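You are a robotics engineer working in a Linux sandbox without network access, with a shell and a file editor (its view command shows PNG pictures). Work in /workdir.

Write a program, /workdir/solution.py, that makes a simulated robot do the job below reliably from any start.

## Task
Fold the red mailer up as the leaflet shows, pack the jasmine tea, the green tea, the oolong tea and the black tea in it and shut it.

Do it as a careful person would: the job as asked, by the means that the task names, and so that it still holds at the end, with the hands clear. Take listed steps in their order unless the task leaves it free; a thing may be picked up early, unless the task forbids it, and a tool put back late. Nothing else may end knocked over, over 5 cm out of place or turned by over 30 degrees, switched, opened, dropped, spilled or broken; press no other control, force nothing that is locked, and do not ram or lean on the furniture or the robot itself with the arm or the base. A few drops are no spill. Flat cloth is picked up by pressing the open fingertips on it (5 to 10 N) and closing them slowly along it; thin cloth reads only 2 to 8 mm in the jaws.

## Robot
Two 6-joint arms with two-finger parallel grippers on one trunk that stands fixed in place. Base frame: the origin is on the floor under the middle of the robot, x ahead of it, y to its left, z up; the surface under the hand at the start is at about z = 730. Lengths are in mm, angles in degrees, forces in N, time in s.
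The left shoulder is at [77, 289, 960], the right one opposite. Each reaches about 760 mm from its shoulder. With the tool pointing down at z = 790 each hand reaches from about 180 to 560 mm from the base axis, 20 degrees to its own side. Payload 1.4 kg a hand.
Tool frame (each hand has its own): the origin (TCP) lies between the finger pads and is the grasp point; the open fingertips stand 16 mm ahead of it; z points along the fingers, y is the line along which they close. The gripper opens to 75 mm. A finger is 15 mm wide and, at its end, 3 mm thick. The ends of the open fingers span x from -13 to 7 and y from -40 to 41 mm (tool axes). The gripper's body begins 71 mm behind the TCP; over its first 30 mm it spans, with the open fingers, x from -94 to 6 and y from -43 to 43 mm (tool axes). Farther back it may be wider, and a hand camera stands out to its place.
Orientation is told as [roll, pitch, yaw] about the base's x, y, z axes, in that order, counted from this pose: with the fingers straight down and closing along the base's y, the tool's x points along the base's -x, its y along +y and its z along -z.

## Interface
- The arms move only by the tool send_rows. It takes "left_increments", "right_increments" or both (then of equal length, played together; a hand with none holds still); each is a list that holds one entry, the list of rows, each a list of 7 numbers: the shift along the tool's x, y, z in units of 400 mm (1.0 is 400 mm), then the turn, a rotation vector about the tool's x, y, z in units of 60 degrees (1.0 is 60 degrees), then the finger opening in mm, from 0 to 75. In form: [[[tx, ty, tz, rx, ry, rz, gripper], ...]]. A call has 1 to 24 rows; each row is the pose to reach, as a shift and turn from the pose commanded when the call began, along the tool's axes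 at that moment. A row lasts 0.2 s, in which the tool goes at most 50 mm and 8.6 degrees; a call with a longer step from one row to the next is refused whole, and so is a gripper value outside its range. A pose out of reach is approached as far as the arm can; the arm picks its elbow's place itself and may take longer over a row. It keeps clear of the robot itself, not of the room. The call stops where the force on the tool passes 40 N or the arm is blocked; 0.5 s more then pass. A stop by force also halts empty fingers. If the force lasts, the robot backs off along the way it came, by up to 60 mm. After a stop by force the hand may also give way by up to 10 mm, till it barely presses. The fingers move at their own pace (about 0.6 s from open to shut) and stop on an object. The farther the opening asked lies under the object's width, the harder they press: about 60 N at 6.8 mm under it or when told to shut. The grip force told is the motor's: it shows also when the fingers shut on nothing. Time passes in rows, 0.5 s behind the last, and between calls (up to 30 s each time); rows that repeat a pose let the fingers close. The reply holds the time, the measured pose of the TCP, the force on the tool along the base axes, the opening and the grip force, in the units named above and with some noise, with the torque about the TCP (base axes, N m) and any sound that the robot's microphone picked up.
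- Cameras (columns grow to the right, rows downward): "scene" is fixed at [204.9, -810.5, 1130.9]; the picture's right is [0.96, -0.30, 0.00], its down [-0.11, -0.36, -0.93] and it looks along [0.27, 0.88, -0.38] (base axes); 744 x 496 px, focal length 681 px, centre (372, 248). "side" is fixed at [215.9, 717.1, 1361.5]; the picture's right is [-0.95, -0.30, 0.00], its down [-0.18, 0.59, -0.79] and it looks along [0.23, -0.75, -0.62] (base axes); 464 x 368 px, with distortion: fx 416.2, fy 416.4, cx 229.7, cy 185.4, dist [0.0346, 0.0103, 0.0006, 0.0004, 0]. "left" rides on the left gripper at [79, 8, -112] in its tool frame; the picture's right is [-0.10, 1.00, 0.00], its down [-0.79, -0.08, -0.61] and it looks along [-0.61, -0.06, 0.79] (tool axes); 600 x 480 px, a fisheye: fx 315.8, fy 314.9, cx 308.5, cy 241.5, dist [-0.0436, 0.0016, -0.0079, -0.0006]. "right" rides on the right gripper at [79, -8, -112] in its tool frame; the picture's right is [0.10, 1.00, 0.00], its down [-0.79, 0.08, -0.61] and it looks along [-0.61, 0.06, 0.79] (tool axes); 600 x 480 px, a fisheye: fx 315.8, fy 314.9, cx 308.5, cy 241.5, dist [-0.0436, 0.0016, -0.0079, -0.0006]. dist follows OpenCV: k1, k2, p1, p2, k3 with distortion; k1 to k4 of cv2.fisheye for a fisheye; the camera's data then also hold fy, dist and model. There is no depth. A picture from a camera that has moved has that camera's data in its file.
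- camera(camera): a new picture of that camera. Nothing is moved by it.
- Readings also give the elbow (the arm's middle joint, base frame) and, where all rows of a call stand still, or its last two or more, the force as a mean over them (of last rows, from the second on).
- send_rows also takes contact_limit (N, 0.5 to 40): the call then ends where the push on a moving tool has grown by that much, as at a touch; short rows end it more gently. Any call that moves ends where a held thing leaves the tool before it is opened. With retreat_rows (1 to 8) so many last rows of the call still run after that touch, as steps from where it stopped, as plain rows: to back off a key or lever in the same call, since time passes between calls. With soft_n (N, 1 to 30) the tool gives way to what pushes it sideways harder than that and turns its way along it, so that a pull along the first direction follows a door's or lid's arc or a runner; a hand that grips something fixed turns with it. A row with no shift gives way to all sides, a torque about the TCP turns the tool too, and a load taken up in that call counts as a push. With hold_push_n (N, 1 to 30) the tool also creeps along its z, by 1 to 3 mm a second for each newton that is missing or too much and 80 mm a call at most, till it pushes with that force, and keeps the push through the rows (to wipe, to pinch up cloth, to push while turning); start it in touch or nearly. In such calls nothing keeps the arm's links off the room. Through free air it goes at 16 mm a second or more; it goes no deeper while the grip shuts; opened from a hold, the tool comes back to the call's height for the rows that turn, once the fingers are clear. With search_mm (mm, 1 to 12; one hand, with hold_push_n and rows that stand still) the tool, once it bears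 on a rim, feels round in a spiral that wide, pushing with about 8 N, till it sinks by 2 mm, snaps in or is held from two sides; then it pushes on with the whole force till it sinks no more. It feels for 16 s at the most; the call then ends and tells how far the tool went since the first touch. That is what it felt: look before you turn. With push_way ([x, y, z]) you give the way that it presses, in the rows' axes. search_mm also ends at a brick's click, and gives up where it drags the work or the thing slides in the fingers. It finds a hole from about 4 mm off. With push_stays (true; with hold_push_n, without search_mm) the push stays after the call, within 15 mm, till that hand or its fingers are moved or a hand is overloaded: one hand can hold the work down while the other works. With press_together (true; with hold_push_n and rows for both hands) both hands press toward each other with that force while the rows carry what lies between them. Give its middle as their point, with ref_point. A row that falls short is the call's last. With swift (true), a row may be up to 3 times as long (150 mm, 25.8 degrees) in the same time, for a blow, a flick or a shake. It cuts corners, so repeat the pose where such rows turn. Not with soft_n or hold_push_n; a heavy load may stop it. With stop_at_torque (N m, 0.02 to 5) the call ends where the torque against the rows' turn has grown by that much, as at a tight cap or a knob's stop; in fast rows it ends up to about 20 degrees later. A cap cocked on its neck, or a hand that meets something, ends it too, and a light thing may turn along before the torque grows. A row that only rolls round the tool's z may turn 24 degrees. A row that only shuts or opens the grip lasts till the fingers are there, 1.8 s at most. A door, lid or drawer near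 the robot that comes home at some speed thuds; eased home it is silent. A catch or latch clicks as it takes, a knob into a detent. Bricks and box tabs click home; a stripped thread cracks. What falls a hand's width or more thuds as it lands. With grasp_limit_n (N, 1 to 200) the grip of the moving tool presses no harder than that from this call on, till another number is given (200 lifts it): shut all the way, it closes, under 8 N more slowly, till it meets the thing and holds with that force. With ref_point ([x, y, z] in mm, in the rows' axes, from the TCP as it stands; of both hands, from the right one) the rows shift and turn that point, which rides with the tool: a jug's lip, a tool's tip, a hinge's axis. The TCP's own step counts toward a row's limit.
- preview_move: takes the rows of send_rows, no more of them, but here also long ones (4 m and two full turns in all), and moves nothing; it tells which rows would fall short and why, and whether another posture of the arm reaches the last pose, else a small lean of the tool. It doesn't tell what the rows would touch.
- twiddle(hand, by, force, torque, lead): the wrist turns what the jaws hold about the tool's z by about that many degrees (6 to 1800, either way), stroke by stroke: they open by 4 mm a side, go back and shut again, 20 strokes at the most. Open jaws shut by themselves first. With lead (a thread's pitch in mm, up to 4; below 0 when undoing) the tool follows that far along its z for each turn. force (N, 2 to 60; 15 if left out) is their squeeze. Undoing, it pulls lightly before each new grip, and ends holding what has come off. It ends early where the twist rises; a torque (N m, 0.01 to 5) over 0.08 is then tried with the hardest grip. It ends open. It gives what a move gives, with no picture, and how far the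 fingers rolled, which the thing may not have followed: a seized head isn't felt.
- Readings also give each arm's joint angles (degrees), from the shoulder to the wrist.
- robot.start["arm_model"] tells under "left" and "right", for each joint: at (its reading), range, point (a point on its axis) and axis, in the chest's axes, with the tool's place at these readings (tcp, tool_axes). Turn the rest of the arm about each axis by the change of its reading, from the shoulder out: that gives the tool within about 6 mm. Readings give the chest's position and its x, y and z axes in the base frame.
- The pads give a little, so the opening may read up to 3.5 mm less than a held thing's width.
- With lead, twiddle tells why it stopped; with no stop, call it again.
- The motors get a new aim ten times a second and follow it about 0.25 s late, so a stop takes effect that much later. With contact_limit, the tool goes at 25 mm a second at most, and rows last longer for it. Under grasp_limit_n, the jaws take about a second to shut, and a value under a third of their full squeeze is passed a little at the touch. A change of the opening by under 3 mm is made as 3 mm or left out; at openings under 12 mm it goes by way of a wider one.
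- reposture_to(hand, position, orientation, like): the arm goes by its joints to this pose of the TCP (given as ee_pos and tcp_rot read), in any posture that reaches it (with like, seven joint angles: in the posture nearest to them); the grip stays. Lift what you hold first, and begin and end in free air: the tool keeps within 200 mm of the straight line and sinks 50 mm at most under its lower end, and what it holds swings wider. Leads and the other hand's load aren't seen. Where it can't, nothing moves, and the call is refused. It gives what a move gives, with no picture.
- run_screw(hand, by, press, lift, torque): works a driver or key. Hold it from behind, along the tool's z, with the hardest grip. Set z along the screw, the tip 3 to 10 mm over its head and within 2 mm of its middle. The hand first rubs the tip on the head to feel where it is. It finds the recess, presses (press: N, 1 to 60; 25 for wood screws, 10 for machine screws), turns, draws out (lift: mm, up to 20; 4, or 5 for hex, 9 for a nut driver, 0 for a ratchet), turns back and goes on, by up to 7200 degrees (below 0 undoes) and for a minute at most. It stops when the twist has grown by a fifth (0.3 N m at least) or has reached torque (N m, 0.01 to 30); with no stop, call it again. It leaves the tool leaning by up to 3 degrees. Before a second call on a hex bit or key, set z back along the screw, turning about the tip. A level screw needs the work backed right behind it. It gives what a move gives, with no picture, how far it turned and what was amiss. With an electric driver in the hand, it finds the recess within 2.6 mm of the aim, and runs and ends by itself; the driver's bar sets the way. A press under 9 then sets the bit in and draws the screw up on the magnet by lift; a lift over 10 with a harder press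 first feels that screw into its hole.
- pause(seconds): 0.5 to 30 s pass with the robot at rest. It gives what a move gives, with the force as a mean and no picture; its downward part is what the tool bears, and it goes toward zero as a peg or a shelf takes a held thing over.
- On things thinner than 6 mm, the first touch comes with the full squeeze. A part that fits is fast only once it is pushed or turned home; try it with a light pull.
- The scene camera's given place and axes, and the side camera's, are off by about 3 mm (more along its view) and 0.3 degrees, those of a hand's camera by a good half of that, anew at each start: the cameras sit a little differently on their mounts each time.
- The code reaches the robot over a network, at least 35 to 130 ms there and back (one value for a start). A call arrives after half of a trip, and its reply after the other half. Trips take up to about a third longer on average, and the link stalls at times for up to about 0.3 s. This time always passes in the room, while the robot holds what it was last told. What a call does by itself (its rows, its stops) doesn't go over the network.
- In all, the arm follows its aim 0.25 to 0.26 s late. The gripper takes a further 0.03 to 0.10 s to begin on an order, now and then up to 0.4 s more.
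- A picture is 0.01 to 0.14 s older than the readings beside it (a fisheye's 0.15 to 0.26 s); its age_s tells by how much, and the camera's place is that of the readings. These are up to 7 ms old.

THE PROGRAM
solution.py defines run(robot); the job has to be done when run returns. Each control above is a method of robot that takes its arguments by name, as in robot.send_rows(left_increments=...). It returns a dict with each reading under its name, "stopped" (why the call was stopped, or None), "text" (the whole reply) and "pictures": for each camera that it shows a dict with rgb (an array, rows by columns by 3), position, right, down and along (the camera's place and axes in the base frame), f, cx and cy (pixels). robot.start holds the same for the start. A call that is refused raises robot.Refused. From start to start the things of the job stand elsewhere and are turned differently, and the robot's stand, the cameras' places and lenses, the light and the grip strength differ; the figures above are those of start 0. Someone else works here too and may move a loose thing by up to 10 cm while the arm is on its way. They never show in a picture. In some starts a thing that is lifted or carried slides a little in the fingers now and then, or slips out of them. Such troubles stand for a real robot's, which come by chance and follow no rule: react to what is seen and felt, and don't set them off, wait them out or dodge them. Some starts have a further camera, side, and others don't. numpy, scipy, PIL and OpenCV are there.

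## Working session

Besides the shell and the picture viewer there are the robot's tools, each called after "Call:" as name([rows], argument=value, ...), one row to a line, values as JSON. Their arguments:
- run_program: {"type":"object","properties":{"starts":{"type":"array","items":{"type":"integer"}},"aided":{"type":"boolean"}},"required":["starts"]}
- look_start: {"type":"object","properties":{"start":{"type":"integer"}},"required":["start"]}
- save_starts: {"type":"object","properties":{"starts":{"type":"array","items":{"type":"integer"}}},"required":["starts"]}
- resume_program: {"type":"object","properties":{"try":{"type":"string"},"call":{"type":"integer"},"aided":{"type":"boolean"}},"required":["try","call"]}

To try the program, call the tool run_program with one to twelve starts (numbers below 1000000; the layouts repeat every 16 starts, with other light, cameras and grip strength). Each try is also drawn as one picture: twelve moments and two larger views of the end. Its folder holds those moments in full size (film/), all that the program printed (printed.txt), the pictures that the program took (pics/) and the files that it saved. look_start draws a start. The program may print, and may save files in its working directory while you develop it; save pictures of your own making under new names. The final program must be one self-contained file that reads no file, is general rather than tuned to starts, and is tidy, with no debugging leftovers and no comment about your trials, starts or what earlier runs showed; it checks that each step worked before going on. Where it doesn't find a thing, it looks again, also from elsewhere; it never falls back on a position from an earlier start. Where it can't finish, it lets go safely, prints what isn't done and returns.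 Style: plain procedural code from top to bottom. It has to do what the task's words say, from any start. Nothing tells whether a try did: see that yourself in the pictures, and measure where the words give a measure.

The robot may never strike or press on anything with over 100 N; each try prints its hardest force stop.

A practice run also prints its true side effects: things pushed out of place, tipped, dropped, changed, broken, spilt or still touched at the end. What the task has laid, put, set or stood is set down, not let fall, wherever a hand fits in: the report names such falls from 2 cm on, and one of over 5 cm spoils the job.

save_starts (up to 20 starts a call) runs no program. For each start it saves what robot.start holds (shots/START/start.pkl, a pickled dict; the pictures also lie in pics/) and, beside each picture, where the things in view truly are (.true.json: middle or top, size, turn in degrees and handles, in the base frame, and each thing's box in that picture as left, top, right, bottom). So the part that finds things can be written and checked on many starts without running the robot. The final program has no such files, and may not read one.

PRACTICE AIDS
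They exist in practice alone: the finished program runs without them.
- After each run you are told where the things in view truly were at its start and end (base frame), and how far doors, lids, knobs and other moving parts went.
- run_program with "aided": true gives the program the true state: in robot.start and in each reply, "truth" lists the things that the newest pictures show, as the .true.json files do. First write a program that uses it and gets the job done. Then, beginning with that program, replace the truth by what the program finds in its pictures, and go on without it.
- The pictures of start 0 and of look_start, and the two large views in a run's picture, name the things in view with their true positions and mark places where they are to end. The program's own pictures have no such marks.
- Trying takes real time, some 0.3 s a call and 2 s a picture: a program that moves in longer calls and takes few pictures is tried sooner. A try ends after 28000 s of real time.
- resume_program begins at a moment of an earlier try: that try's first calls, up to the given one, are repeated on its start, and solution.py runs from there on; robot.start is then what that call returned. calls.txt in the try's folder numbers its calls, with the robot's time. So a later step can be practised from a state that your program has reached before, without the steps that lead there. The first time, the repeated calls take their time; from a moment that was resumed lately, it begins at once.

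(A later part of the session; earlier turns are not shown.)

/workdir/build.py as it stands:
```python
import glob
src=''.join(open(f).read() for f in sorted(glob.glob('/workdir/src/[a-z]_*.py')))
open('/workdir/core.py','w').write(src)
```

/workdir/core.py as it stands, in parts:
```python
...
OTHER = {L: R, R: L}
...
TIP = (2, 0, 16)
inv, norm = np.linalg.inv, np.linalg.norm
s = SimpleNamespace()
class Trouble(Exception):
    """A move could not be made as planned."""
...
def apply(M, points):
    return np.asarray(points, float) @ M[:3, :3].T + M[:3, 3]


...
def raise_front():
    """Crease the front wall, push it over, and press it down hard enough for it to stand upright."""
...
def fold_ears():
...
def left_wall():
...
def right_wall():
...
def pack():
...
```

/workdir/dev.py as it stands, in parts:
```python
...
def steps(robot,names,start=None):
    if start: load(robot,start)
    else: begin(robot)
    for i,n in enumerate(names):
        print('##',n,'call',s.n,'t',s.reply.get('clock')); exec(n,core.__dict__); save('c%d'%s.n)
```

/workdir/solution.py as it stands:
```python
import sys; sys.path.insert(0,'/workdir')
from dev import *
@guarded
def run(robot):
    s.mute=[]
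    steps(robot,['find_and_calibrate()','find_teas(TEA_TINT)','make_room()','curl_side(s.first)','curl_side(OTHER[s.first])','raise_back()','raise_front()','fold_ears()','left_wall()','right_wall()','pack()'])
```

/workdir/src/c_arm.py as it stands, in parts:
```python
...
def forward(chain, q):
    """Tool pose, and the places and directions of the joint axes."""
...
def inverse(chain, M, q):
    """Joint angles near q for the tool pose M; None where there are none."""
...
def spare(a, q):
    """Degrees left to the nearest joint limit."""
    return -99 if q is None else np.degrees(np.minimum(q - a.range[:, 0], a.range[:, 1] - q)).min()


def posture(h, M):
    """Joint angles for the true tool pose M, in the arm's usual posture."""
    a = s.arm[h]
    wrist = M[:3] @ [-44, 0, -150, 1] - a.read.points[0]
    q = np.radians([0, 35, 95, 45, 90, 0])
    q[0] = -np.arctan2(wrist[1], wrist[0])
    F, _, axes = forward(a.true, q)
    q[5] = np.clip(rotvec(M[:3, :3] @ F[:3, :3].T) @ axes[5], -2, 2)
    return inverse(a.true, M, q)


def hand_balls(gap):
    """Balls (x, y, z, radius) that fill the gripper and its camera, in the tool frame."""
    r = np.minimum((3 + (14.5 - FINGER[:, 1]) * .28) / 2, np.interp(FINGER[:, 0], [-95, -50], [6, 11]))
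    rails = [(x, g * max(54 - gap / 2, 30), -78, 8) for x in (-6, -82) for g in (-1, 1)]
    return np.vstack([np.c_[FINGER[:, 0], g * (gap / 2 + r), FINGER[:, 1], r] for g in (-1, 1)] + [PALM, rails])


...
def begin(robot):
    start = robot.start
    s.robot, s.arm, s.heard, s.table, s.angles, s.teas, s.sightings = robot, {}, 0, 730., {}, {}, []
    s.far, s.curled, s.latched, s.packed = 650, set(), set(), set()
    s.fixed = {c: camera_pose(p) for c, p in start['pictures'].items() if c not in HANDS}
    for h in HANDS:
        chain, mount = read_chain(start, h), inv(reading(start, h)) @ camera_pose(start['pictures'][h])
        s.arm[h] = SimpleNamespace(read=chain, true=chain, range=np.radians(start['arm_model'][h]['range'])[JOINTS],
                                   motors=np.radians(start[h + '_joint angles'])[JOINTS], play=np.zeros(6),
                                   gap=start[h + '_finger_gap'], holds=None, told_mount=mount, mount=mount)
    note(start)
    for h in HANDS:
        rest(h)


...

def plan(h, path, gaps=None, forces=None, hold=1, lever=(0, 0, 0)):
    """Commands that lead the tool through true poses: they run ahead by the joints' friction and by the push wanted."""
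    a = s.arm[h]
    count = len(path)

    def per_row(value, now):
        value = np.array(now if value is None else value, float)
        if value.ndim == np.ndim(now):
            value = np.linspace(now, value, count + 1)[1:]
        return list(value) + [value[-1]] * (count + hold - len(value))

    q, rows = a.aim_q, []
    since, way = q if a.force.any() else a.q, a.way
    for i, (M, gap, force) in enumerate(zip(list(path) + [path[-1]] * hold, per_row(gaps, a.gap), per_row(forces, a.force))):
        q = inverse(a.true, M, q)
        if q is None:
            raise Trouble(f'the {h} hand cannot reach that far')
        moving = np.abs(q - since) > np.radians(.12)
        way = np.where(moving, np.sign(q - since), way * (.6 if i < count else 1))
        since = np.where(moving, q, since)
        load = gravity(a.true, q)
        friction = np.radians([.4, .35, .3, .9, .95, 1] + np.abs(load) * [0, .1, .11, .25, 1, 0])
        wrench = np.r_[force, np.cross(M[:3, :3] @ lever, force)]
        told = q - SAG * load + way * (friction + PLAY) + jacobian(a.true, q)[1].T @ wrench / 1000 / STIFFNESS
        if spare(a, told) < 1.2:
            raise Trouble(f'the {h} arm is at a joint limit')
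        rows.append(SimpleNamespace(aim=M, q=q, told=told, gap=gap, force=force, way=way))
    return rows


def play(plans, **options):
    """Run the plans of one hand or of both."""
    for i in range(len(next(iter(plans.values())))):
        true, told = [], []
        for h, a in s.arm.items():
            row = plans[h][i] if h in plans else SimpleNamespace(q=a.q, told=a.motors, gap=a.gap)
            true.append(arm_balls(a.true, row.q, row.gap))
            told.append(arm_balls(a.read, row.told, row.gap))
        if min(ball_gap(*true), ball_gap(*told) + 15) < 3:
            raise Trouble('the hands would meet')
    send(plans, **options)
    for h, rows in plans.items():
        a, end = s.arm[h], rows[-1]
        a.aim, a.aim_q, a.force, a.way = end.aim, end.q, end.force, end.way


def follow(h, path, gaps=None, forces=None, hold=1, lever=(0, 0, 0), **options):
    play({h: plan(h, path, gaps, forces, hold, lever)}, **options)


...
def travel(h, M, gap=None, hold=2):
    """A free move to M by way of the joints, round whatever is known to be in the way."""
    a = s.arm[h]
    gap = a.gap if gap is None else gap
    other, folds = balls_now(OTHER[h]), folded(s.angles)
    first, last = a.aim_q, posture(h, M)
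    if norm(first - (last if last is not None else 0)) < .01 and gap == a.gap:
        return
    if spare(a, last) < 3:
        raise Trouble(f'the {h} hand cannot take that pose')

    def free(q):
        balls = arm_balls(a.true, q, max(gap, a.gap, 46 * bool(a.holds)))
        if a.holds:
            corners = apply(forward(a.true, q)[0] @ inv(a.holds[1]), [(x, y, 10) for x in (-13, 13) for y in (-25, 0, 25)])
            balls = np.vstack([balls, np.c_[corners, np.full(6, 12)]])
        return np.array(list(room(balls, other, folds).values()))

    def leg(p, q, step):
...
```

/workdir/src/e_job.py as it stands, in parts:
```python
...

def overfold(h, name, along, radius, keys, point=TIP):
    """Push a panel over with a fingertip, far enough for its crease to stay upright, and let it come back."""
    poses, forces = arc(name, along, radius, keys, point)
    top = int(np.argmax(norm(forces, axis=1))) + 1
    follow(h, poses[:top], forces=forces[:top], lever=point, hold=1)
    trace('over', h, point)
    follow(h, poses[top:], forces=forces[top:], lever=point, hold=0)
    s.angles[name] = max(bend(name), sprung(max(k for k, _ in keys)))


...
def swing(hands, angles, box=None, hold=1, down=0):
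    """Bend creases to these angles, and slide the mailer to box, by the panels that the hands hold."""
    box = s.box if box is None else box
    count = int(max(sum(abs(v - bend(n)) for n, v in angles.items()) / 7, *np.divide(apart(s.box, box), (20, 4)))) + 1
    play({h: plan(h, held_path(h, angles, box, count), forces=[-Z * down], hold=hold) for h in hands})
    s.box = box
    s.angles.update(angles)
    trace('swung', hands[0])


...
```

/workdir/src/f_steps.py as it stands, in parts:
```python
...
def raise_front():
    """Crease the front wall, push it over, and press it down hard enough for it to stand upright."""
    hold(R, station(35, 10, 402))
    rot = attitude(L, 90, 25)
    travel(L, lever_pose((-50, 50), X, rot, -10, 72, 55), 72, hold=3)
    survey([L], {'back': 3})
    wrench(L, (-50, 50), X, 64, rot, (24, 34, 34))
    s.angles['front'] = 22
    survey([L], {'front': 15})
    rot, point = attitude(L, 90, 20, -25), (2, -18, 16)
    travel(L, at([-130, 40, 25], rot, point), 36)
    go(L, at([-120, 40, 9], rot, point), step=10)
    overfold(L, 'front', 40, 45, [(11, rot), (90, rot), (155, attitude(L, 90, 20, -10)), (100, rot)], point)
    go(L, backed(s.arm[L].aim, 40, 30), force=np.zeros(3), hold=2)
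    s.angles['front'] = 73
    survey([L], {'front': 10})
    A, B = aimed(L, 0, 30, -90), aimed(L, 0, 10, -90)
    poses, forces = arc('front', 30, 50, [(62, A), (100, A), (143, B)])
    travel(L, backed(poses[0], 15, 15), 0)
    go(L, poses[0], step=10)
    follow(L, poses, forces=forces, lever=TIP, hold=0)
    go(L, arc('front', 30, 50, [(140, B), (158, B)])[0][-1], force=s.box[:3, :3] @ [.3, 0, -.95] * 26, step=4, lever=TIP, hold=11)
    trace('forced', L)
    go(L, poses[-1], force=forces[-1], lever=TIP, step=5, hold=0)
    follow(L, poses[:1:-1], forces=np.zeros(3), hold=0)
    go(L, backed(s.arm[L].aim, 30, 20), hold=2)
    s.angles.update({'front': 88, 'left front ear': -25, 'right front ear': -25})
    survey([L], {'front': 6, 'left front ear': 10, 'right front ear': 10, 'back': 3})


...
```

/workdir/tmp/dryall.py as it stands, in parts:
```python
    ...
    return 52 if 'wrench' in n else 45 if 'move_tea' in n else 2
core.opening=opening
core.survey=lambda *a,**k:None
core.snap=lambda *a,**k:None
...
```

```bash
cd /workdir; head -60 runs/086_start6/printed.txt | cut -c1-200; ls runs/086_start6/pics | tail -60 | grep png | tr '\n' ' '
```

```text
## find_and_calibrate() call 2 t 1.6
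calibrated 14 1.4 [381.8 -31.1 729.4] 2.1 T 377 -31 2  
CHECKPOINT c34 call 34
## find_teas(TEA_TINT) call 34 t 56.1
jasmine tea [471. 260.] 90 0.87 T 377 -31 2  
green tea [ 580. -315.] 38 0.74 T 377 -31 2  
oolong tea [628. 262.] 127 0.82 T 377 -31 2  
black tea [ 286. -318.] 21 0.75 T 377 -31 2  
CHECKPOINT c42 call 42
## make_room() call 42 t 68.1
plan jasmine tea 14 ('left',) T 377 -31 2  
close jasmine tea [472. 259.] 90 0.82 1 T 377 -31 2  
tea l [101.5 285.4   4. ] g 45.1 13.3 F [-1.1, 0.4, -0.5]  T 377 -31 2  
above l [ 69.3 375.2  46.9] g 45.1 13.4 F [6.4, 0.1, -1.1]  T 377 -31 2  
down l [ 71.9 374.7   3.2] g 45.1 13.7 F [-1.9, 0.1, 4.1]  T 377 -31 2  
CHECKPOINT c54 call 54
## curl_side(s.first) call 54 t 87.4
lift left left 14 T 377 -31 2  
top l [  2.8 149.2  -0. ] g 55.7 6.5 F [-1.4, 2.9, 22.0]  T 377 -32 2  lt=1 li=51
top l [  4.5 151.9  -0. ] g 49.6 6.2 F [-1.5, 3.6, 22.1]  T 377 -32 2  li=72
  sv 76 off [ 4. -0.] 0.2 moved 4 0 q 0.83 n 348 li 32/31 lt -0/-0
take left left 58 1.0 1.0 T 381 -34 2  li=31
took l [ -0.9 173.6  22.6] g 1.7 35.3 F [-3.4, 1.5, 7.1]  T 381 -36 2  lt=2 li=45
swung l [  1.6 151.4  31.5] g 1.7 34.9 F [-2.8, 2.2, 1.8]  T 381 -45 1 1 front=1 lt=9 li=67
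swung l [  2.1 154.3  30.4] g 1.7 34.7 F [3.5, -3.3, -0.6]  T 371 31 6  lt=8 li=69
swung l [  0.4 132.6  23.6] g 1.7 34.5 F [-2.3, 4.4, 2.3]  T 367 37 5  lt=8 li=126
swung l [  0.3 167.1  30.3] g 1.7 35.1 F [2.5, -2.1, -0.1]  T 370 47 6  li=81
swung l [  0.8 171.3  26. ] g 1.7 35.2 F [0.2, 0.8, 6.0]  T 370 39 6  li=58
  sv 91 off [5. 0.] 0.2 moved 3 0 q 0.86 n 479 li 58/58
CHECKPOINT c91 call 91
## curl_side(OTHER[s.first]) call 91 t 138.8
lift right right 14 T 370 39 6  li=58
top r [   3.  -150.3   -0.9] g 55.7 9.0 F [-0.8, -2.9, 21.1]  T 369 39 6  ri=51 li=58
top r [   3.4 -151.    -1.3] g 50.4 4.9 F [-2.2, -3.5, 22.5]  T 369 38 6  ri=74 li=57
  sv 113 off [4. 1.] -0.3 moved 3 0 q 0.84 n 291 ri 34/34 rt 1/0
take right right 58 1.0 1.0 T 369 37 6  ri=34 li=57
took r [  -1.2 -173.    21.4] g 1.7 34.8 F [-3.4, 0.5, 4.0]  T 368 37 5  ro=2 rt=3 ri=43 li=57
swung r [   0.4 -152.    28.3] g 1.7 35.2 F [-4.7, -2.6, 2.3]  T 367 47 6 1 ro=2 rt=9 ri=67 li=57
swung r [  -1.2 -157.8   27.7] g 1.7 34.4 F [-3.6, -1.2, 1.1]  T 367 42 6  ro=2 rt=9 ri=69 li=57
swung r [  -1.5 -131.8   22.7] g 1.7 35.2 F [-2.3, -6.8, 2.2]  T 366 46 6  ro=3 rt=10 ri=122
swung r [  -2.3 -168.4   26.2] g 1.7 34.3 F [3.9, 2.5, -2.3]  T 370 30 5  rt=2 ri=80 li=57
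swung r [  -0.  -174.1   22.5] g 1.7 35.0 F [0.7, 0.5, 3.7]  T 372 34 5  ri=58 li=57
  sv 130 off [ 5. -0.] 0.2 moved 6 1 q 0.94 n 834 ri 59/58
CHECKPOINT c130 call 130
## raise_back() call 130 t 195.0
swung r [   0.  -171.5   21.6] g 1.7 34.9 F [-4.8, -1.8, 3.2]  T 373 43 17  ri=59 li=57
  sv 136 off [ 5. -1.] 0.1 moved 6 1 q 0.90 n 392 
top l [176.1  78.8  -0.7] g 47.6 2.2 F [-3.7, 3.8, 22.2]  T 372 43 17  ri=59 lw=47
top l [183.   79.6  -0.3] g 44.8 4.3 F [-3.6, 3.6, 21.2]  T 372 43 17  ri=59 lw=63
  sv 155 off [ 5. -1.] 0.3 moved 1 0 q 0.90 n 388 lw 29/28
took l [181.4  98.   17.2] g 1.7 35.5 F [0.4, -0.4, 4.4]  T 372 43 17  ri=59 lw=47
swung l [157.8 104.9  70.4] g 1.7 35.7 F [7.9, 1.2, -2.9]  T 367 43 19 3 ro=1 ri=60 back=15 lid=14 lw=27
swung l [ 96.5 106.3 116.8] g 1.7 36.0 F [5.6, 1.8, -3.2]  T 365 43 19 1 ri=59 lid=12 lw=7
swung l [ 97.6 107.8 117.7] g 1.7 35.4 F [-3.6, 2.1, 2.6]  T 392 -12 21 1 ri=58 lid=10 lw=8
swung l [ 14.8 110.7 127.2] g 1.4 57.2 F [3.5, 1.7, 3.5]  T 394 -15 20 5 ro=3 rt=1 rfe=2 ri=60 rbe=-3 li=57 lw=6
swung l [-39.1 113.6  84.5] g 1.7 56.8 F [0.5, 1.7, 5.4]  T 395 -16 20 4 ro=4 ri=59 rbe=-6 lo=-2 li=57 lw=4
swung l [ 89.7 113.5 119.8] g 1.4 57.2 F [-8.0, 2.0, -1.5]  T 399 -15 19 2 rfe=1 ri=61 li=57 lid=2 lbe=-1 lw=-3
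  sv 176 off [ 7. -1.] 0.3 moved 3 1 q 0.89 n 531 back 67/15? lid 2/1 lw 14/13
CHECKPOINT c176 call 176
## raise_front() call 176 t 261.4
159_scene.png 160_side.png 161_left.png 180_scene.png 181_side.png 182_left.png 203_scene.png 204_side.png 205_left.png 210_scene.png 211_side.png 212_left.png 241_scene.png 242_side.png 243_left.png 249_scene.png 250_side.png 251_left.png 259_scene.png 260_side.png 261_left.png 265_scene.png 266_side.png 267_left.png 274_scene.png 275_side.png 276_left.png 277_left.png 278_right.png 279_scene.png 
```

View /workdir/runs/086_start6/film.png

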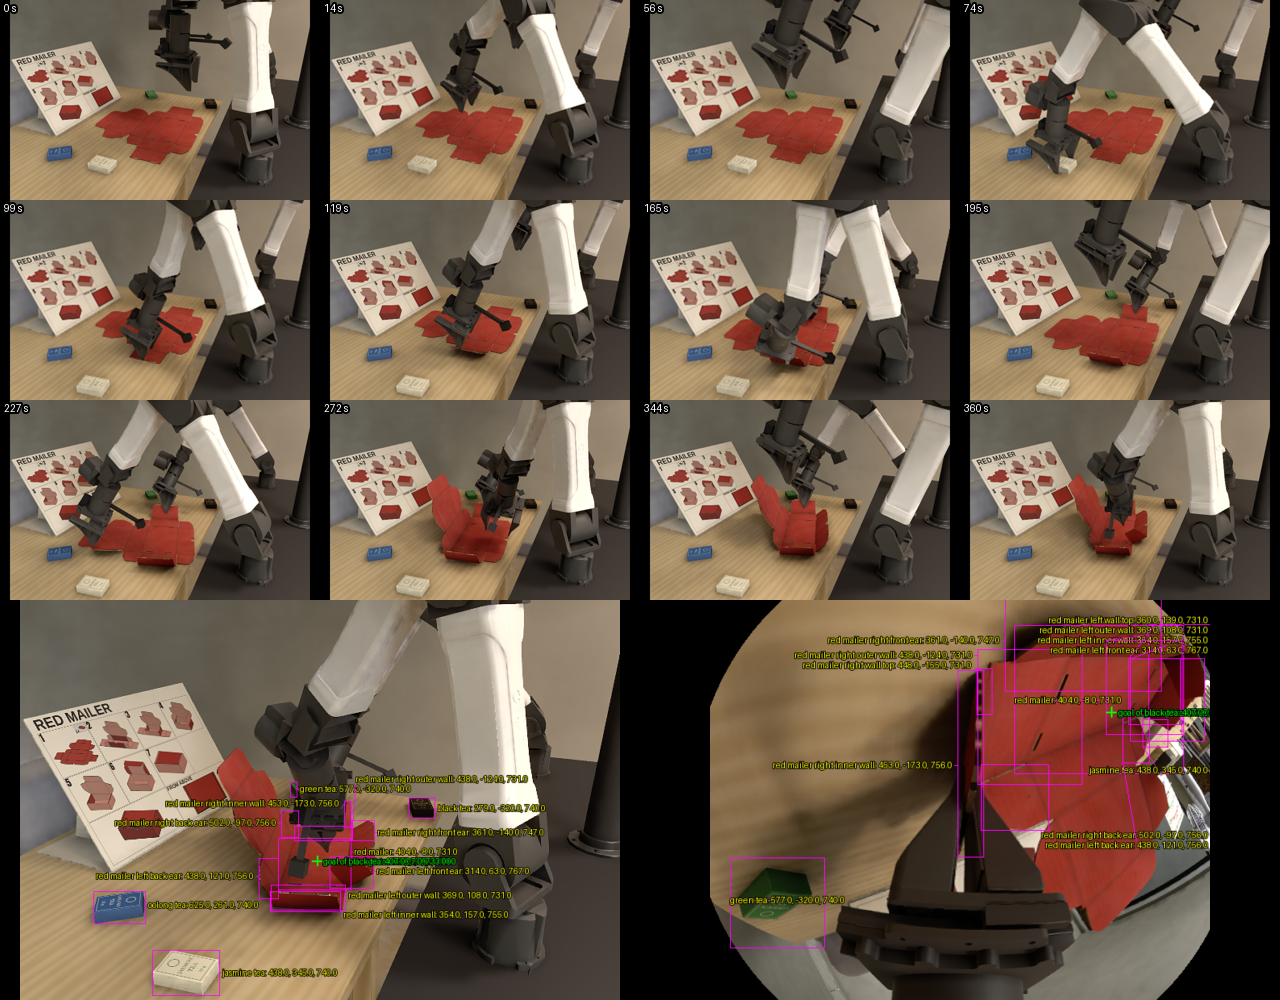

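```bash
cd /workdir; cat steps.py; for r in 056 061 063; do echo == $r; cat runs/${r}_start6/solution.py | cut -c1-220; grep -i -E "over|forc|front" runs/${r}_start6/printed.txt | cut -c1-200 | head -20; done
```

```text
from dev import *
THROAT=(13,0,-72)
def ear(h,name,along,table,radius=36):
    keys=[(a,pointing(*k)) for a,k in table]
    first=arc(name,along,radius,keys)[0][0]
    outside=arc(name,along,radius+24,keys)[0][0]
    travel(h,backed(outside,10,10),0)
    go(h,outside,first,step=12)
    overfold(h,name,along,radius,keys)
    go(h,backed(s.arm[h].aim,55,10),force=np.zeros(3),hold=0)
def scoop(side,outer,r,tilt,gap,u=34,pitch=54):
    g=SIDE[side]
    C=carried(side+' outer',{side+' outer':outer})
    return at(apply(C,[u,g*(92+r),0]),turn(X,-g*tilt)@turn(Y,-pitch),(2,g*gap/2,16))
def ridge(side,roll,v=86,z=62,u=-44,pitch=54):
    g=SIDE[side]
    return at([u,g*v,z],turn(X,g*roll)@turn(Y,-pitch),THROAT)
def hold_wall(h,side,M):
    s.arm[h].holds='floor',inv(s.box)@M
def latch(h):
    heard=s.heard
    go(h,ridge(h,0),step=4,gap=[15],lever=THROAT,hold=0)
    go(h,ridge(h,9),step=4,force=-Z*12,lever=THROAT,hold=0)
    for f in (20,24,27,30,32):
        follow(h,[ridge(h,r) for r in (12,15,15,12,9,6,6,9,12)],forces=[-Z*f],lever=THROAT,hold=1); trace(str((f,tip(h,THROAT))),h)
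        if s.heard>=heard+2: break
    go(h,s.arm[h].aim,force=np.zeros(3),lever=THROAT,hold=1)
    go(h,ridge(h,0,89,72),gap=[30],lever=THROAT,hold=0); trace('open',h)
    s.angles.update({h+' outer':90,h+' top':85,h+' inner':95,h+' front ear':90,h+' back ear':90})
def astride(side,v,z,tilt,u=34,pitch=54):
    g=SIDE[side]
    return at([u,g*v,z],turn(X,-g*tilt)@turn(Y,-pitch))
def roll_in(h):
    for v,z,tilt,gap in ((160,59,50,48),(130,68,50,48),(103,68,48,50),(74,62,45,52),(73,50,31,46),(74,42,17,39),(76.5,36,6,32),(84.5,31,0,15)):
        go(h,astride(h,v,z,tilt),gap=gap,step=10,hold=0); trace(str((v,z)),h)
def sweep(h,name,along,radius,table,edge=52,back=(55,10)):
    keys=[(a,pointing(*k)) for a,k in table]
    keys[0]=(s.angles.get(name,0),keys[0][1])
    C=s.box@carried(name,s.angles); d=np.array([*PANELS[name][2],0.])
    first=rigid(C[:3,:3]@(-Z*13))@arc(name,along,radius,keys)[0][0]
    outside=rigid(C[:3,:3]@(d*(edge-radius+12)))@first
    travel(h,backed(outside,10,5),0)
    go(h,outside,first,step=12)
    overfold(h,name,along,radius,keys)
    go(h,backed(s.arm[h].aim,*back),force=np.zeros(3),hold=0)
def corner(h,lean,tilt,gap,up=0,a=84):
    B=apply(carried('lid',{'back':90,'lid':lean}),[114.7+a,0,-up])
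    return at(B,pointing(0,tilt,-SIDE[h]*90),(2,SIDE[h]*gap/2,16))
== 056
import sys; sys.path.insert(0,'/workdir')
from dev import *
@guarded
def run(robot):
    load(robot,'/workdir/runs/054_start6/c5.pkl')
    swing([L],{},on_table(402,-35,-10)); anchor(L); survey(('scene',R))
    A=attitude(R,90,20,-25); point=(2,np.sign((A@DOWN)[0,1])*-18,16)
    travel(R,at([-130,-40,25],A,point),36)
    go(R,at([-120,-40,9],A,point),step=10)
    overfold(R,'front',-40,45,[(11,A),(90,A),(163,attitude(R,90,20,-8)),(105,A)],point)
    go(R,backed(s.arm[R].aim,40,30),force=np.zeros(3))
    survey(('scene',R),bent={'front':10})
    swing([L],{},on_table(372,-45,-18)); anchor(L)
    survey(('scene',R))
    save('c6')
    wrench(R,(180,-75),Y,57,attitude(R,0,32),(42,42))
    s.angles['right wing']=27
    go(R,at([175,-130,60],attitude(R,0,32,20)))
    survey(('scene',R),bent={'right wing':10})
    take(R,'right wing',grasp('right wing',182,25,-15),{'right wing':48},(0,-36,0))
    save('c7')
    swing([R],{'back':30,'right wing':30}); swing([R],{'back':70,'right wing':8})
    swing(HANDS,{},on_table(402,12,-20)); anchor(L)
    regrip(R,grasp('right wing',187,22,-58),50)
    swing([R],{'back':110,'right wing':3});swing([R],{'back':142,'right wing':0})
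    look('top')
    swing([R],{'back':78,'right wing':10})
    let_go(R,(10,-50,40),30)
    s.angles.update({'back':70,'right wing':20})
    survey(('scene',R),bent={'back':10,'lid':5,'right wing':10})
    save('c8')
swung l [  0.4 171.3  23.7] g 1.7 35.2 F [-5.2, -1.7, 2.5]  T 401 -38 -10  ri=58 front=25 li=52
survey [404.9 -36.4] -10.0 q 0.97 n 203 {}  T 400 -38 -10  ri=58 front=25 li=52
over r [-19.1 -41.7  24.3] g 35.3 0.6 F [-7.5, -3.4, 12.2]  T 407 -38 -8  rfe=-4 ri~58 lfe=-4 front=141 li=52
survey [407.5 -36.4] -8.5 q 0.96 n 349 {'front': '81+-0'}  T 407 -38 -8  ri=58 front=73 lt=-1 li=52
swung l [  1.5 173.   24.1] g 1.7 35.2 F [-5.0, 1.6, 2.5]  T 375 -48 -17 1 ri=58 front=73 li=52
survey [371.9 -46.3] -17.5 q 0.90 n 273 {}  T 376 -48 -17  ri=58 front=73 lt=-1 li=52
open r [172.4 -77.7  -2.5] g 70.0 0.2 F [-5.1, 0.7, 25.2]  T 376 -48 -16  ri~58 front~73 lt=-1 li=52
top r [174.1 -76.1  -1.3] g 46.2 7.5 F [-3.4, -4.4, 22.3]  T 376 -48 -16  ri~58 front~73 lt=-1 rw=45 li=53
open r [178.9 -75.8  -3.3] g 72.0 0.1 F [-0.5, 2.2, 22.4]  T 375 -47 -17  ri~58 front~73 lt=-1 rw=14 li=53
top r [182.4 -74.6  -1.8] g 45.1 5.2 F [-3.4, -4.1, 22.2]  T 375 -47 -17  ri~58 front~73 lt=-1 rw=61 li=53
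survey [377.8 -46.6] -16.4 q 0.97 n 277 {'right wing': '25+-1'}  T 375 -47 -17  ri=58 front~73 lt=-1 rw=25 li=53
take r [181.6 -98.6  20. ] g 35.3 0.6 F [-10.8, -0.3, 2.9]  T 374 -47 -17  ri~58 front~73 lt=-1 rw=30 li=53
took r [182.4 -97.9  21.1] g 1.7 34.3 F [-0.5, -0.4, -0.1]  T 374 -47 -17 1 ri~58 front~73 rw=46 li=53
swung r [ 155.7 -105.    69.7] g 1.7 34.7 F [7.0, -1.2, -2.5]  T 366 -46 -19 3 ri~58 front~73 back=15 rw=27 lid=14 li=55
swung r [  95.9 -107.1  117.2] g 1.7 34.7 F [6.0, -1.3, -2.3]  T 365 -46 -19 1 ri=58 front~73 lo=-2 back~15 rw=7 lid=12 li=54
swung r [  99.2 -108.3  117.3] g 1.7 35.0 F [0.8, -2.9, 2.2]  T 394 10 -22 1 ri=58 front~73 back~15 rw=9 lid=9 li=51
swung r [  15.1 -109.1  125.2] g 1.7 49.9 F [5.6, 0.2, 1.2]  T 398 11 -20 5 ri=58 front~73 lo=2 back~15 rw=6 lid~9 li=53
swung r [ -42.  -113.    81.9] g 1.7 50.0 F [0.9, -1.0, 4.0]  T 393 14 -22 3 ri=58 front~73 lo=2 back~15 rw=1 lid~9 li=51 lbe=-3
top T 393 14 -22 3 ri=58 front~73 lo=2 back~15 rw=1 lid~9 li=51 lbe=-3
swung r [  75.8 -112.8  123.2] g 1.7 49.6 F [-8.3, -1.3, -0.6]  T 396 13 -22 3 ri=58 rbe=-1 front~73 lo=2 back~15 rw=9 lid=4 li=53
== 061
import sys; sys.path.insert(0,'/workdir')
from dev import *
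@guarded
def run(robot):
    load(robot,'/workdir/runs/056_start6/c8.pkl'); s.angles['front']=73; s.arm[R].holds=None
    A=pointing(0,30,90); B=pointing(0,10,90)
    keys=[(62,A),(100,A),(143,B)]
    poses,forces=arc('front',-30,48,keys)
    travel(R,backed(poses[0],15,15),0); go(R,poses[0],step=10)
    follow(R,poses,forces=forces,lever=TIP); trace('a',R)
    d=s.box[:3,:3]@[.3,0,-.95]
    for f,ang in ((10,146),(16,150),(22,155),(28,160)):
        go(R,arc('front',-30,48,[(140,B),(ang,B)])[0][-1],force=d*f,lever=TIP,hold=3); trace(f,R)
    look('top',R)
    go(R,poses[-1],force=forces[-1],lever=TIP)
    follow(R,poses[::-1][:-2],forces=np.zeros(3)); go(R,backed(s.arm[R].aim,30,20))
    look('end',R)
a r [-19.2 -34.4  31.3] g 0.0 42.2 F [-7.0, -5.8, 4.0]  T 397 12 -21  rfe=-2 ri~58 lfe=-2 rbe=-1 front=137 lt=-1 back=66 rw~15 lid~1 li=52
10 r [-16.1 -34.5  26.7] g 0.0 41.8 F [-5.5, -3.0, 10.6]  T 397 12 -21  rfe=-8 ri~58 lfe=-8 rbe=-1 front=143 lt=-1 back=66 rw~15 lid~1 li=52
16 r [-13.7 -34.5  23.1] g 0.0 42.9 F [-7.1, -1.4, 15.9]  T 397 12 -21  rfe=-18 ri~58 lfe=-18 rbe=-1 front=148 lt=-1 back=66 rw~15 lid~1 li=52
22 r [-12.3 -34.9  18.7] g 0.0 42.5 F [-9.7, -0.4, 22.9]  T 397 12 -21  rfe=-29 ri~58 lfe=-29 rbe=-1 front=152 lt=-1 back=66 rw~15 lid~1 li=52
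28 r [ -9.4 -35.2  12.6] g 0.0 41.8 F [-7.3, 2.4, 26.9]  T 397 12 -21  rfe=-52 ri~58 lfe=-52 rbe=-1 front=161 lt=-1 back=66 rw~15 lid~1 li=52
top T 397 12 -21  rfe=-54 ri~58 lfe=-54 rbe=-1 front=161 lt=-1 back=66 rw~15 lid~1 li=52
end T 397 12 -21  rfe=-34 ri~58 lfe=-34 rbe~-1 front=91 lt=-1 back=66 rw~15 lid~1 li=52
== 063
import sys; sys.path.insert(0,'/workdir')
from dev import *
def ear(h,name,along,table,radius=36):
    keys=[(a,pointing(*k)) for a,k in table]
    first=arc(name,along,radius,keys)[0][0]
    outside=arc(name,along,radius+24,keys)[0][0]
    travel(h,backed(outside,10,10),0)
    go(h,outside,first,step=12)
    overfold(h,name,along,radius,keys)
    go(h,backed(s.arm[h].aim,55,10),force=np.zeros(3),hold=0)
def rollpose(side,outer,psi,tilt,gap,u=-14,pitch=30,r=35):
    g=SIDE[side]
    C=carried(side+' inner',{side+' outer':outer,side+' top':max(0,psi-90),side+' inner':min(psi,90)})
    return at(apply(C,[u,g*(156.3+r),-1]),turn(X,-g*tilt)@turn(Y,-pitch),(2,-g*gap/2,16))
@guarded
def run(robot):
    load(robot,'/workdir/runs/056_start6/c8.pkl'); s.angles['front']=73; s.arm[R].holds=None
    A=pointing(0,30,90); B=pointing(0,10,90)
    poses,forces=arc('front',-30,50,[(62,A),(100,A),(143,B)])
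    travel(R,backed(poses[0],15,15),0); go(R,poses[0],step=10)
    follow(R,poses,forces=forces,lever=TIP,hold=0); trace('a',R)
    go(R,arc('front',-30,50,[(140,B),(158,B)])[0][-1],force=s.box[:3,:3]@[.3,0,-.95]*26,step=4,lever=TIP,hold=3); trace('b',R)
    go(R,s.arm[R].aim,lever=TIP,hold=8); trace('c',R)
    go(R,poses[-1],force=forces[-1],lever=TIP,step=5,hold=0)
    follow(R,poses[::-1][:-2],forces=np.zeros(3),hold=0); go(R,backed(s.arm[R].aim,30,20))
    s.angles.update({'front':88,'left front ear':-28,'right front ear':-28})
    survey(('scene',R),bent={'front':6,'left front ear':10,'right front ear':10,'back':3})
    save('c9')
    ear(R,'right front ear',-85,[(s.angles['right front ear']-18,(-20,25,90)),(20,(70,35,95)),(90,(100,50,80)),(168,(130,40,80)),(110,(100,45,80))],35)
    s.angles['front']-=14
    survey(('scene',R),bent={'right front ear':10,'front':8})
    ear(R,'right back ear',87,[(-18,(150,45,-90)),(30,(90,45,-30)),(90,(45,40,-35)),(168,(10,50,-20)),(110,(45,42,-30))])
    s.angles['back']-=15
    survey(('scene',R),bent={'right back ear':10,'back':6})
    swing([L],{},on_table(405,-25,15)); anchor(L); survey(('scene',R))
    save('c10')
    take(R,'right inner',grasp('right inner',-10,30,25),{},(-17,-19,31),30)
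    for o,i in ((30,50),(60,40),(95,35),(50,50)): swing([R],{'right outer':o,'right inner':i},hold=0)
    let_go(R,(-17,-5,45),30)
    s.angles.update({'right outer':42,'right inner':60})
    first=rollpose(R,38,45,45,56)
    travel(R,backed(first,20,0),56)
    survey(('scene',R),bent={'right outer':8,'right inner':8,'front':4,'back':4})
    go(R,first,rollpose(R,65,55,45,56),rollpose(R,90,65,45,52),step=10,gap=52,hold=0)
    go(R,rollpose(R,90,90,31,46),rollpose(R,90,112,17,39),step=8,gap=39,force=-3*Z); trace('half',R)
    s.angles.update({'right outer':90,'right inner':105,'right top':7,'right front ear':91,'right back ear':91})
    let_go(L,(-15,20,35),30)
    survey(('scene',L),bent={'front':4,'back':4,'left front ear':8})
    save('c11')
a r [-17.6 -32.4  32.1] g 0.0 42.2 F [-6.7, -5.1, 3.9]  T 397 12 -21  rfe=-2 ri~58 lfe=-2 rbe=-1 front=138 lt=-1 back=66 rw~15 lid~1 li=52
b r [-11.3 -31.8  21.1] g 0.0 41.7 F [-9.7, 0.0, 26.8]  T 397 12 -21  rfe=-20 ri~58 lfe=-20 rbe=-1 front=149 lt=-1 back=66 rw~15 lid~1 li=52
c r [ -8.7 -31.4  15.8] g 0.0 41.8 F [-5.7, 2.9, 22.4]  T 397 12 -21  rfe=-47 ri~58 lfe=-47 rbe=-1 front=157 lt=-1 back=66 rw~15 lid~1 li=52
survey [400.3  12.8] -20.6 q 0.98 n 265 {'front': '90+-0', 'left front ear': '-28+-10', 'right front ear': '-26+-1', 'back': '64+-0'}  T 397 12 -21  rfe=-25 ri~58 lfe=-25 rbe~-1 front=89 lt=-1 back=66
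over r [-52.9 -55.1  30.3] g 0.0 42.3 F [-4.8, -2.9, 2.1]  T 398 12 -21  rfe=167 ri=58 lfe=-25 rbe~-1 front=76 lt=-1 back~66 rw~15 lid~1 li=53
survey [399.6   9. ] -20.5 q 0.88 n 356 {'right front ear': '93+-9', 'front': '77+-0'}  T 398 12 -21  rfe=89 ri=58 lfe=-25 rbe=-1 front~76 lt=-1 back~66 rw=15 lid~1 li=53
over r [ 61.2 -53.4  33. ] g 0.0 41.7 F [-3.3, -3.9, 2.8]  T 398 12 -21  rfe=89 ri~58 lfe=-25 rbe=154 front~76 back=52 rw=15 li=53
survey [399.5  11.6] -20.6 q 0.94 n 359 {'right back ear': '81+-0', 'back': '48+-0'}  T 398 12 -21  rfe=89 ri=58 lfe=-25 rbe=80 front~76 back~52 rw~15 li=53
swung l [  1.2 170.7  24.8] g 1.7 35.2 F [2.8, 0.2, -2.4]  T 402 -27 14  rfe=89 ri=58 lfe=-23 rbe=80 front=77 back~52 rw~15 li=52
survey [405.6 -25.3] 14.7 q 0.91 n 278 {}  T 403 -26 14  rfe=89 ri=58 lfe=-23 rbe=80 front=77 back~52 rw~15 li=52
take r [ -11.7 -170.2   26.3] g 30.0 0.1 F [-5.7, -1.0, 2.7]  T 403 -25 14  rfe=89 ri=58 lfe=-23 rbe=80 front~77 back~52 rw~15 li=52
took r [ -10.5 -170.8   27.5] g 1.7 34.0 F [1.1, -1.3, -0.6]  T 403 -25 14  rt=1 rfe=89 ri=59 lfe=-23 rbe=80 front~77 back~52 rw~15 li=52
swung r [ -10.8 -152.    62.5] g 1.7 34.6 F [1.5, -1.1, -3.6]  T 403 -25 14 5 ro=7 rt=3 rfe=89 ri=77 lfe=-23 rbe=80 front~77 lo=1 back~52 rw=15 li=55
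swung r [ -11.3 -130.7   88.7] g 1.7 34.3 F [-1.7, -6.8, 0.2]  T 402 -24 14 8 ro=22 rt=4 rfe=89 ri=81 lfe=-23 rbe=80 front~77 lo=3 back~52 rw=15 li=57
swung r [-10.9 -66.   82.3] g 1.7 34.5 F [-2.1, -8.6, 0.6]  T 403 -25 15  ro=91 rfe=95 ri=49 lfe=-23 rbe=92 front=78 back~52 rw~15 li=52
swung r [ -10.2 -123.7   78.7] g 1.7 34.8 F [4.6, 4.3, -2.0]  T 403 -25 15 1 ro=48 rfe=89 ri=61 lfe=-23 rbe=80 front=78 lt=-1 back~52 rw~15 li=52
survey [405.2 -24.8] 15.0 q 0.89 n 316 {'right outer': '43+-0', 'right inner': '50+-1', 'front': '78+-1', 'back': '49+-0'}  T 403 -25 15  ro=43 rfe=89 ri=60 lfe=-23 rbe=80 front~78 lt=-1 back~52 rw~15
half r [-11.2 -63.9  59.7] g 39.2 0.7 F [-2.1, -0.2, 4.0]  T 403 -25 15  ro=104 rt=7 rfe=142 ri=67 lfe=-23 rbe=113 front=78 lt=-1 back~52 rw~15 li=52
survey [405.7 -23.7] 14.8 q 0.80 n 311 {'front': '75+-1', 'back': '53+-0', 'left front ear': '-22+-1'}  T 403 -25 15  ro=103 rt=4 rfe=137 ri=73 lfe=-22 rbe=113 front=76 lt=-1 back~52 rw~15 li=49
```

```bash
cd /workdir; python - <<'E'
p='src/c_arm.py'; t=open(p).read()
t=t.replace('''def hand_balls(gap):''','''def within_limits(h, q):
    """Joint angles that keep the fingertips where q has them, with the wrist turned back from its limits."""
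    a = s.arm[h]
    if spare(a, q) < -12:
        raise Trouble(f'the {h} hand cannot take that pose')
    goal, kept = apply(forward(a.true, q)[0], TIP), np.clip(q, *(a.range + np.radians([4.5, -4.5])).T)
    for _ in range(4 * (kept != q).any()):
        M, points, axes = forward(a.true, kept)
        kept[:3] += np.linalg.solve(np.cross(axes[:3], apply(M, TIP) - points[:3]).T, goal - apply(M, TIP))
    return kept


def hand_balls(gap):''')
t=t.replace('''def plan(h, path, gaps=None, forces=None, hold=1, lever=(0, 0, 0)):
    """Commands that lead the tool through true poses: they run ahead by the joints' friction and by the push wanted."""
    a = s.arm[h]
    count = len(path)
''','''def plan(h, path, gaps=None, forces=None, hold=1, lever=None, against=None):
    """Commands that lead the tool through true poses. They run ahead by the joints' friction, by the forces wanted at
    the tool's point lever, and by what it takes to withstand the pushes (place, force) listed in against."""
    a = s.arm[h]
    count = len(path)
    lever = a.lever if lever is None else lever
''')
t=t.replace('''        q = inverse(a.true, M, q)
        if q is None:
            raise Trouble(f'the {h} hand cannot reach that far')
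''','''        q = within_limits(h, inverse(a.true, M, q))
''')
t=t.replace('''        wrench = np.r_[force, np.cross(M[:3, :3] @ lever, force)]
''','''        wrench = np.r_[force, np.cross(M[:3, :3] @ lever, force)]
        if against:
            place, push = against[min(i, count - 1)]
            wrench -= np.r_[push, np.cross(place - M[:3, 3], push)]
''')
t=t.replace('''        if spare(a, told) < 1.2:
            raise Trouble(f'the {h} arm is at a joint limit')
        rows.append(SimpleNamespace(aim=M, q=q, told=told, gap=gap, force=force, way=way))''','''        told = np.clip(told, *(a.range + np.radians([1.3, -1.3])).T)
        rows.append(SimpleNamespace(aim=M, q=q, told=told, gap=gap, force=force, lever=lever, way=way))''')
t=t.replace("a.aim, a.aim_q, a.force, a.way = end.aim, end.q, end.force, end.way","a.aim, a.aim_q, a.force, a.lever, a.way = end.aim, end.q, end.force, end.lever, end.way")
t=t.replace("def follow(h, path, gaps=None, forces=None, hold=1, lever=(0, 0, 0), **options):","def follow(h, path, gaps=None, forces=None, hold=1, lever=None, **options):")
t=t.replace("gap=start[h + '_finger_gap'], holds=None,","gap=start[h + '_finger_gap'], lever=TIP, holds=None,")
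t=t.replace('''    first, last = a.aim_q, posture(h, M)
    if norm(first - (last if last is not None else 0)) < .01 and gap == a.gap:
        return
    if spare(a, last) < 3:
        raise Trouble(f'the {h} hand cannot take that pose')
''','''    first, last = a.aim_q, within_limits(h, posture(h, M))
    if norm(first - last) < .01 and gap == a.gap:
        return
''')
t=t.replace("    return inverse(a.true, M, q)\n\n\ndef within","    return inverse(a.true, M, q)\n\n\ndef within")
open(p,'w').write(t)
p='src/e_job.py'; t=open(p).read()
t=t.replace('''def overfold(h, name''','''def push(h, poses, forces, point=TIP, hold=0):
    """Lead a point of the tool along poses with these forces, while a hand that holds the mailer braces against them."""
    plans, other = {h: plan(h, poses, forces=forces, lever=point, hold=hold)}, s.arm[OTHER[h]]
    if other.holds:
        pushes = [(apply(M, point), force * [1, 1, 0]) for M, force in zip(poses, forces)]
        plans[OTHER[h]] = plan(OTHER[h], [other.aim] * len(poses), hold=hold, against=pushes)
    play(plans)


def overfold(h, name''')
t=t.replace("    follow(h, poses[:top], forces=forces[:top], lever=point, hold=1)","    push(h, poses[:top], forces[:top], point, hold=1)")
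t=t.replace("    follow(h, poses[top:], forces=forces[top:], lever=point, hold=0)","    push(h, poses[top:], forces[top:], point)")
t=t.replace("forces=[-Z * down], hold=hold)","forces=[-Z * down], hold=hold, lever=(0, 0, 0))")
open(p,'w').write(t)
p='src/f_steps.py'; t=open(p).read()
t=t.replace("    follow(L, poses, forces=forces, lever=TIP, hold=0)\n","    push(L, poses, forces)\n")
t=t.replace("    follow(L, poses[:1:-1], forces=np.zeros(3), hold=0)\n","    push(L, poses[:1:-1], np.zeros((len(poses) - 2, 3)))\n")
open(p,'w').write(t)
p='tmp/dryall.py'; t=open(p).read()
t=t.replace("core.opening=opening","core.opening=opening\ncore.call=lambda *a,**k:None")
open(p,'w').write(t)
E
grep -n "def per_row" -A8 src/c_arm.py; python build.py; cd tmp; OMP_NUM_THREADS=1 timeout 500 python dryall.py 11 6 2>&1 | tail -40
```

```text
255:    def per_row(value, now):
256-        value = np.array(now if value is None else value, float)
257-        if value.ndim == np.ndim(now):
258-            value = np.linspace(now, value, count + 1)[1:]
259-        return list(value) + [value[-1]] * (count + hold - len(value))
260-
261-    q, rows = a.aim_q, []
262-    since, way = q if a.force.any() else a.q, a.way
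263-    for i, (M, gap, force) in enumerate(zip(list(path) + [path[-1]] * hold, per_row(gaps, a.gap), per_row(forces, a.force))):
== 6 318 calls 2190 rows 11s x 372 plan jasmine 14 ('left',)|lift left left 14|take left left 58 1.0 1.0|lift right right 14|take right right 58 1.0 1.0|plan jasmine 14 ('left',)|plan jasmine 14 ('left',)|plan green 12 ('right',)|plan green 12 ('right',)|plan oolong 14 ('left',)|plan oolong 14 ('left',)|plan black 12 ('right',)|plan black 12 ('right',)
     raise_back>take:1347 l {'reach': 5}
     fold_ears>fold_back_ear>sweep:1464 l {'j4': 8}
     left_wall>roll_side:1478 l {'maile': -14}
     right_wall>roll_side:1487 r {'maile': -14}
```

```bash
cd /workdir; cat > solution.py <<'E'
import sys; sys.path.insert(0,'/workdir')
from dev import *
@guarded
def run(robot):
    steps(robot,['s.arm[L].lever=TIP; s.arm[R].lever=(2,0,42)','raise_front()','fold_ears()','left_wall()','right_wall()','pack()'],'/workdir/runs/086_start6/c176.pkl')
E
```

```text
(no output)
```

Call:
resume_program(try="086_start6", call=176, aided=true)

```text
start 6: the program ran to its end; ended at 529 s after 179 calls; force stops 0; side effects: present right back ear is still touched; picture: runs/087_start6/film.png
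truly, at the start (base frame, mm): red mailer middle [377.0, -31.0, 731.0], turned -88.0 degrees; jasmine tea middle [469.0, 258.0, 740.0], turned -90.0 degrees; red mailer inside top [381.0, -31.0, 732.0], turned -88.0 degrees; green tea middle [577.0, -320.0, 740.0], turned -141.0 degrees; oolong tea middle [625.0, 261.0, 740.0], turned 128.0 degrees; black tea middle [279.0, -320.0, 740.0], turned -158.0 degrees; red mailer right outer wall middle [381.0, -153.0, 731.0], turned to -0.0 degrees (shut 90.0, open 0.0); red mailer right wall top middle [382.0, -185.0, 731.0], turned to 0.0 degrees (shut 90.0, open 0.0); red mailer right front ear middle [296.0, -148.0, 731.0], turned to -0.0 degrees (shut 90.0, open 0.0); red mailer right inner wall middle [383.0, -216.0, 731.0], turned to 0.0 degrees (shut 90.0, open 0.0); red mailer left front ear middle [289.0, 80.0, 731.0], turned to -0.0 degrees (shut 90.0, open 0.0); red mailer right back ear middle [464.0, -142.0, 731.0], turned to 0.0 degrees (shut 90.0, open 0.0); red mailer front wall middle [291.0, -34.0, 731.0], turned to 0.0 degrees (shut 90.0, open 0.0); red mailer left outer wall middle [373.0, 90.0, 731.0], turned to -0.0 degrees (shut 90.0, open 0.0); red mailer left wall top middle [371.0, 122.0, 731.0], turned to 0.0 degrees (shut 90.0, open 0.0); red mailer back wall middle [462.0, -28.0, 731.0], turned to -0.0 degrees (shut 90.0, open 0.0)
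truly, at the end (base frame, mm): red mailer middle [400.0, 32.0, 732.0], turned -105.0 degrees; jasmine tea middle [438.0, 345.0, 740.0], turned -83.0 degrees; red mailer inside top [404.0, 31.0, 733.0], turned -105.0 degrees; green tea middle [577.0, -320.0, 740.0], turned -141.0 degrees; oolong tea middle [625.0, 261.0, 740.0], turned 128.0 degrees; black tea middle [279.0, -320.0, 740.0], turned -158.0 degrees; red mailer right back ear middle [409.0, -81.0, 759.0], turned to 44.5 degrees (shut 90.0, open 0.0); red mailer left wall top middle [423.0, 119.0, 792.0], turned to 59.4 degrees (shut 90.0, open 0.0); red mailer right outer wall middle [368.0, -85.0, 732.0], turned to 0.8 degrees (shut 90.0, open 0.0); red mailer left inner wall middle [417.0, 97.0, 773.0], turned to 76.9 degrees (shut 90.0, open 0.0); red mailer left lid wing middle [476.0, 118.0, 847.0], turned to 11.3 degrees (shut 90.0, open 0.0); red mailer right inner wall middle [355.0, -133.0, 757.0], turned to 59.1 degrees (shut 90.0, open 0.0); red mailer left outer wall middle [424.0, 121.0, 761.0], turned to 89.0 degrees (shut 90.0, open 0.0); red mailer right wall top middle [359.0, -116.0, 732.0], turned to -0.3 degrees (shut 90.0, open 0.0); red mailer right front ear middle [346.0, -46.0, 759.0], turned to 89.0 degrees (shut 90.0, open 0.0); red mailer left front ear middle [393.0, 126.0, 760.0], turned to 89.5 degrees (shut 90.0, open 0.0)
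truly, parts that move: red mailer right outer wall turns from 90 (shut) to 0 (open) degrees: -0 at the start, -1.6 to 4.3 on the way, 0.8 at the end; red mailer right wall top turns from 90 (shut) to 0 (open) degrees: 0 at the start, -0.8 to 13 on the way, -0.3 at the end; red mailer right front ear turns from 90 (shut) to 0 (open) degrees: -0 at the start, -74.9 to 167.2 on the way, 89 at the end; red mailer right inner wall turns from 90 (shut) to 0 (open) degrees: 0 at the start, 0 to 121.6 on the way, 59.1 at the end; red mailer left front ear turns from 90 (shut) to 0 (open) degrees: -0 at the start, -74.9 to 168.3 on the way, 89.5 at the end; red mailer right back ear turns from 90 (shut) to 0 (open) degrees: 0 at the start, -5.6 to 94.4 on the way, 44.5 at the end; red mailer front wall turns from 90 (shut) to 0 (open) degrees: 0 at the start, 0 to 165 on the way, 91.4 at the end; red mailer left outer wall turns from 90 (shut) to 0 (open) degrees: -0 at the start, -2.3 to 90.5 on the way, 89 at the end
 37/37 li 52/53 front 81/91? back 77/67?
(160, 59) l [ 33.5 160.5  57.3] g 47.9 0.0 F [4.7, 1.0, -4.5]  T 400 34 -13  rfe=89 ri=59 rbe=47 lo=39 li=59 lbe=84
(130, 68) l [ 36.7 131.5  67.9] g 47.9 0.0 F [4.5, 1.6, -3.3]  T 400 34 -13  rfe=89 ri=59 rbe=47 lo=47 lt=2 li=78 lbe=84 lw=13
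(103, 68) l [ 36.6 105.2  68.2] g 50.7 0.6 F [4.2, 0.0, -4.3]  T 400 34 -13  rfe=89 ri=59 rbe=47 lo=60 lt=4 li=85 lbe=84 lw=13
(74, 62) l [39.8 79.6 64.8] g 50.7 0.1 F [2.6, 0.6, -1.8]  T 401 34 -14  ri=59 lfe=90 rbe=46 lo=89 lt=2 li=71 lbe=89 lw=13
swung r [  27.4 -114.4   31.7] g 1.7 34.9 F [-1.9, -2.7, 12.2]  T 399 32 -15 1 rfe=89 ri=59 rbe=45 lo=84 lt=2 li=77 lbe=89 lw=6
(73, 50) l [40.  75.5 55.2] g 44.8 0.1 F [0.0, 1.5, -3.9]  T 399 32 -15 1 ri=59 lfe=89 rbe=45 lo=87 lt=5 li=96 lbe=89 lw=6
(74, 42) l [40.4 73.9 48.8] g 38.9 0.0 F [-0.5, 1.8, -2.5]  T 399 32 -15 1 rfe=89 ri=59 lfe=90 rbe=45 lo=90 lt=6 li=111 lbe=90
(76.5, 36) l [40.3 75.7 42.5] g 32.2 0.1 F [-3.1, 3.1, 3.8]  T 399 32 -15 1 rfe=89 ri=59 lfe=90 rbe=45 lo=90 lt=8 li=125 lbe=90
(84.5, 31) l [40.8 83.5 39.4] g 15.4 10.4 F [-4.2, 3.3, 4.9]  T 399 32 -15  rfe=89 ri=59 lfe=90 rbe=45 lo=90 lt=20 li=138 lbe=90
  ! 332 stopped in row 3 (left hand): the held thing left the tool; the commanded pose is now the measured one
20 l [-40.   83.   59.1] g 14.6 5.2 F [1.2, 1.1, 16.4]  T 402 32 -16  rfe=89 ri=59 lfe=90 rbe=44 lo=90 lt=60 li=119 lbe=90
24 l [-42.3  83.5  57.3] g 14.8 6.8 F [0.5, 1.6, 21.5]  T 402 32 -16  rfe=89 ri=59 lfe=90 rbe=44 lo=90 lt=67 li=113 lbe=90
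27 l [-46.5  82.4  54.3] g 16.8 12.0 F [0.0, 2.3, 23.6]  T 401 31 -15  rfe=89 ri=59 lfe=91 rbe=45 lo=90 lt=72 li=104 lbe=90
  ! 339 stopped in row 7 (left hand): the held thing left the tool; the commanded pose is now the measured one
30 l [-49.2  83.   53.4] g 16.2 9.4 F [-0.5, 2.1, 27.0]  T 400 31 -15  rfe=89 ri=59 lfe=90 rbe=45 lo=90 lt=71 li=106 lbe=90
  ! 342 stopped in row 8 (left hand): the held thing left the tool; the commanded pose is now the measured one
32 l [-50.1  83.4  53.2] g 16.0 7.8 F [-1.6, 2.9, 29.3]  T 400 32 -15  rfe=89 ri=59 lfe=90 rbe=45 lo=90 lt=71 li=106 lbe=90
  ! 345 stopped in row 5 (left hand): the held thing left the tool; the commanded pose is now the measured one
  sv 352 off [3. 3.] -0.0 moved 2 2 q 0.76 n 210 front 81/91? back 89/67?
ERR the left wall has not clicked home [('run', 5), ('steps', 88), ('<module>', 1), ('left_wall', 1478), ('roll_side', 1457)]
end T 400 32 -15  rfe=89 ri=59 lfe=90 rbe=44 lo=89 lt=59 li=77 lw=11
```

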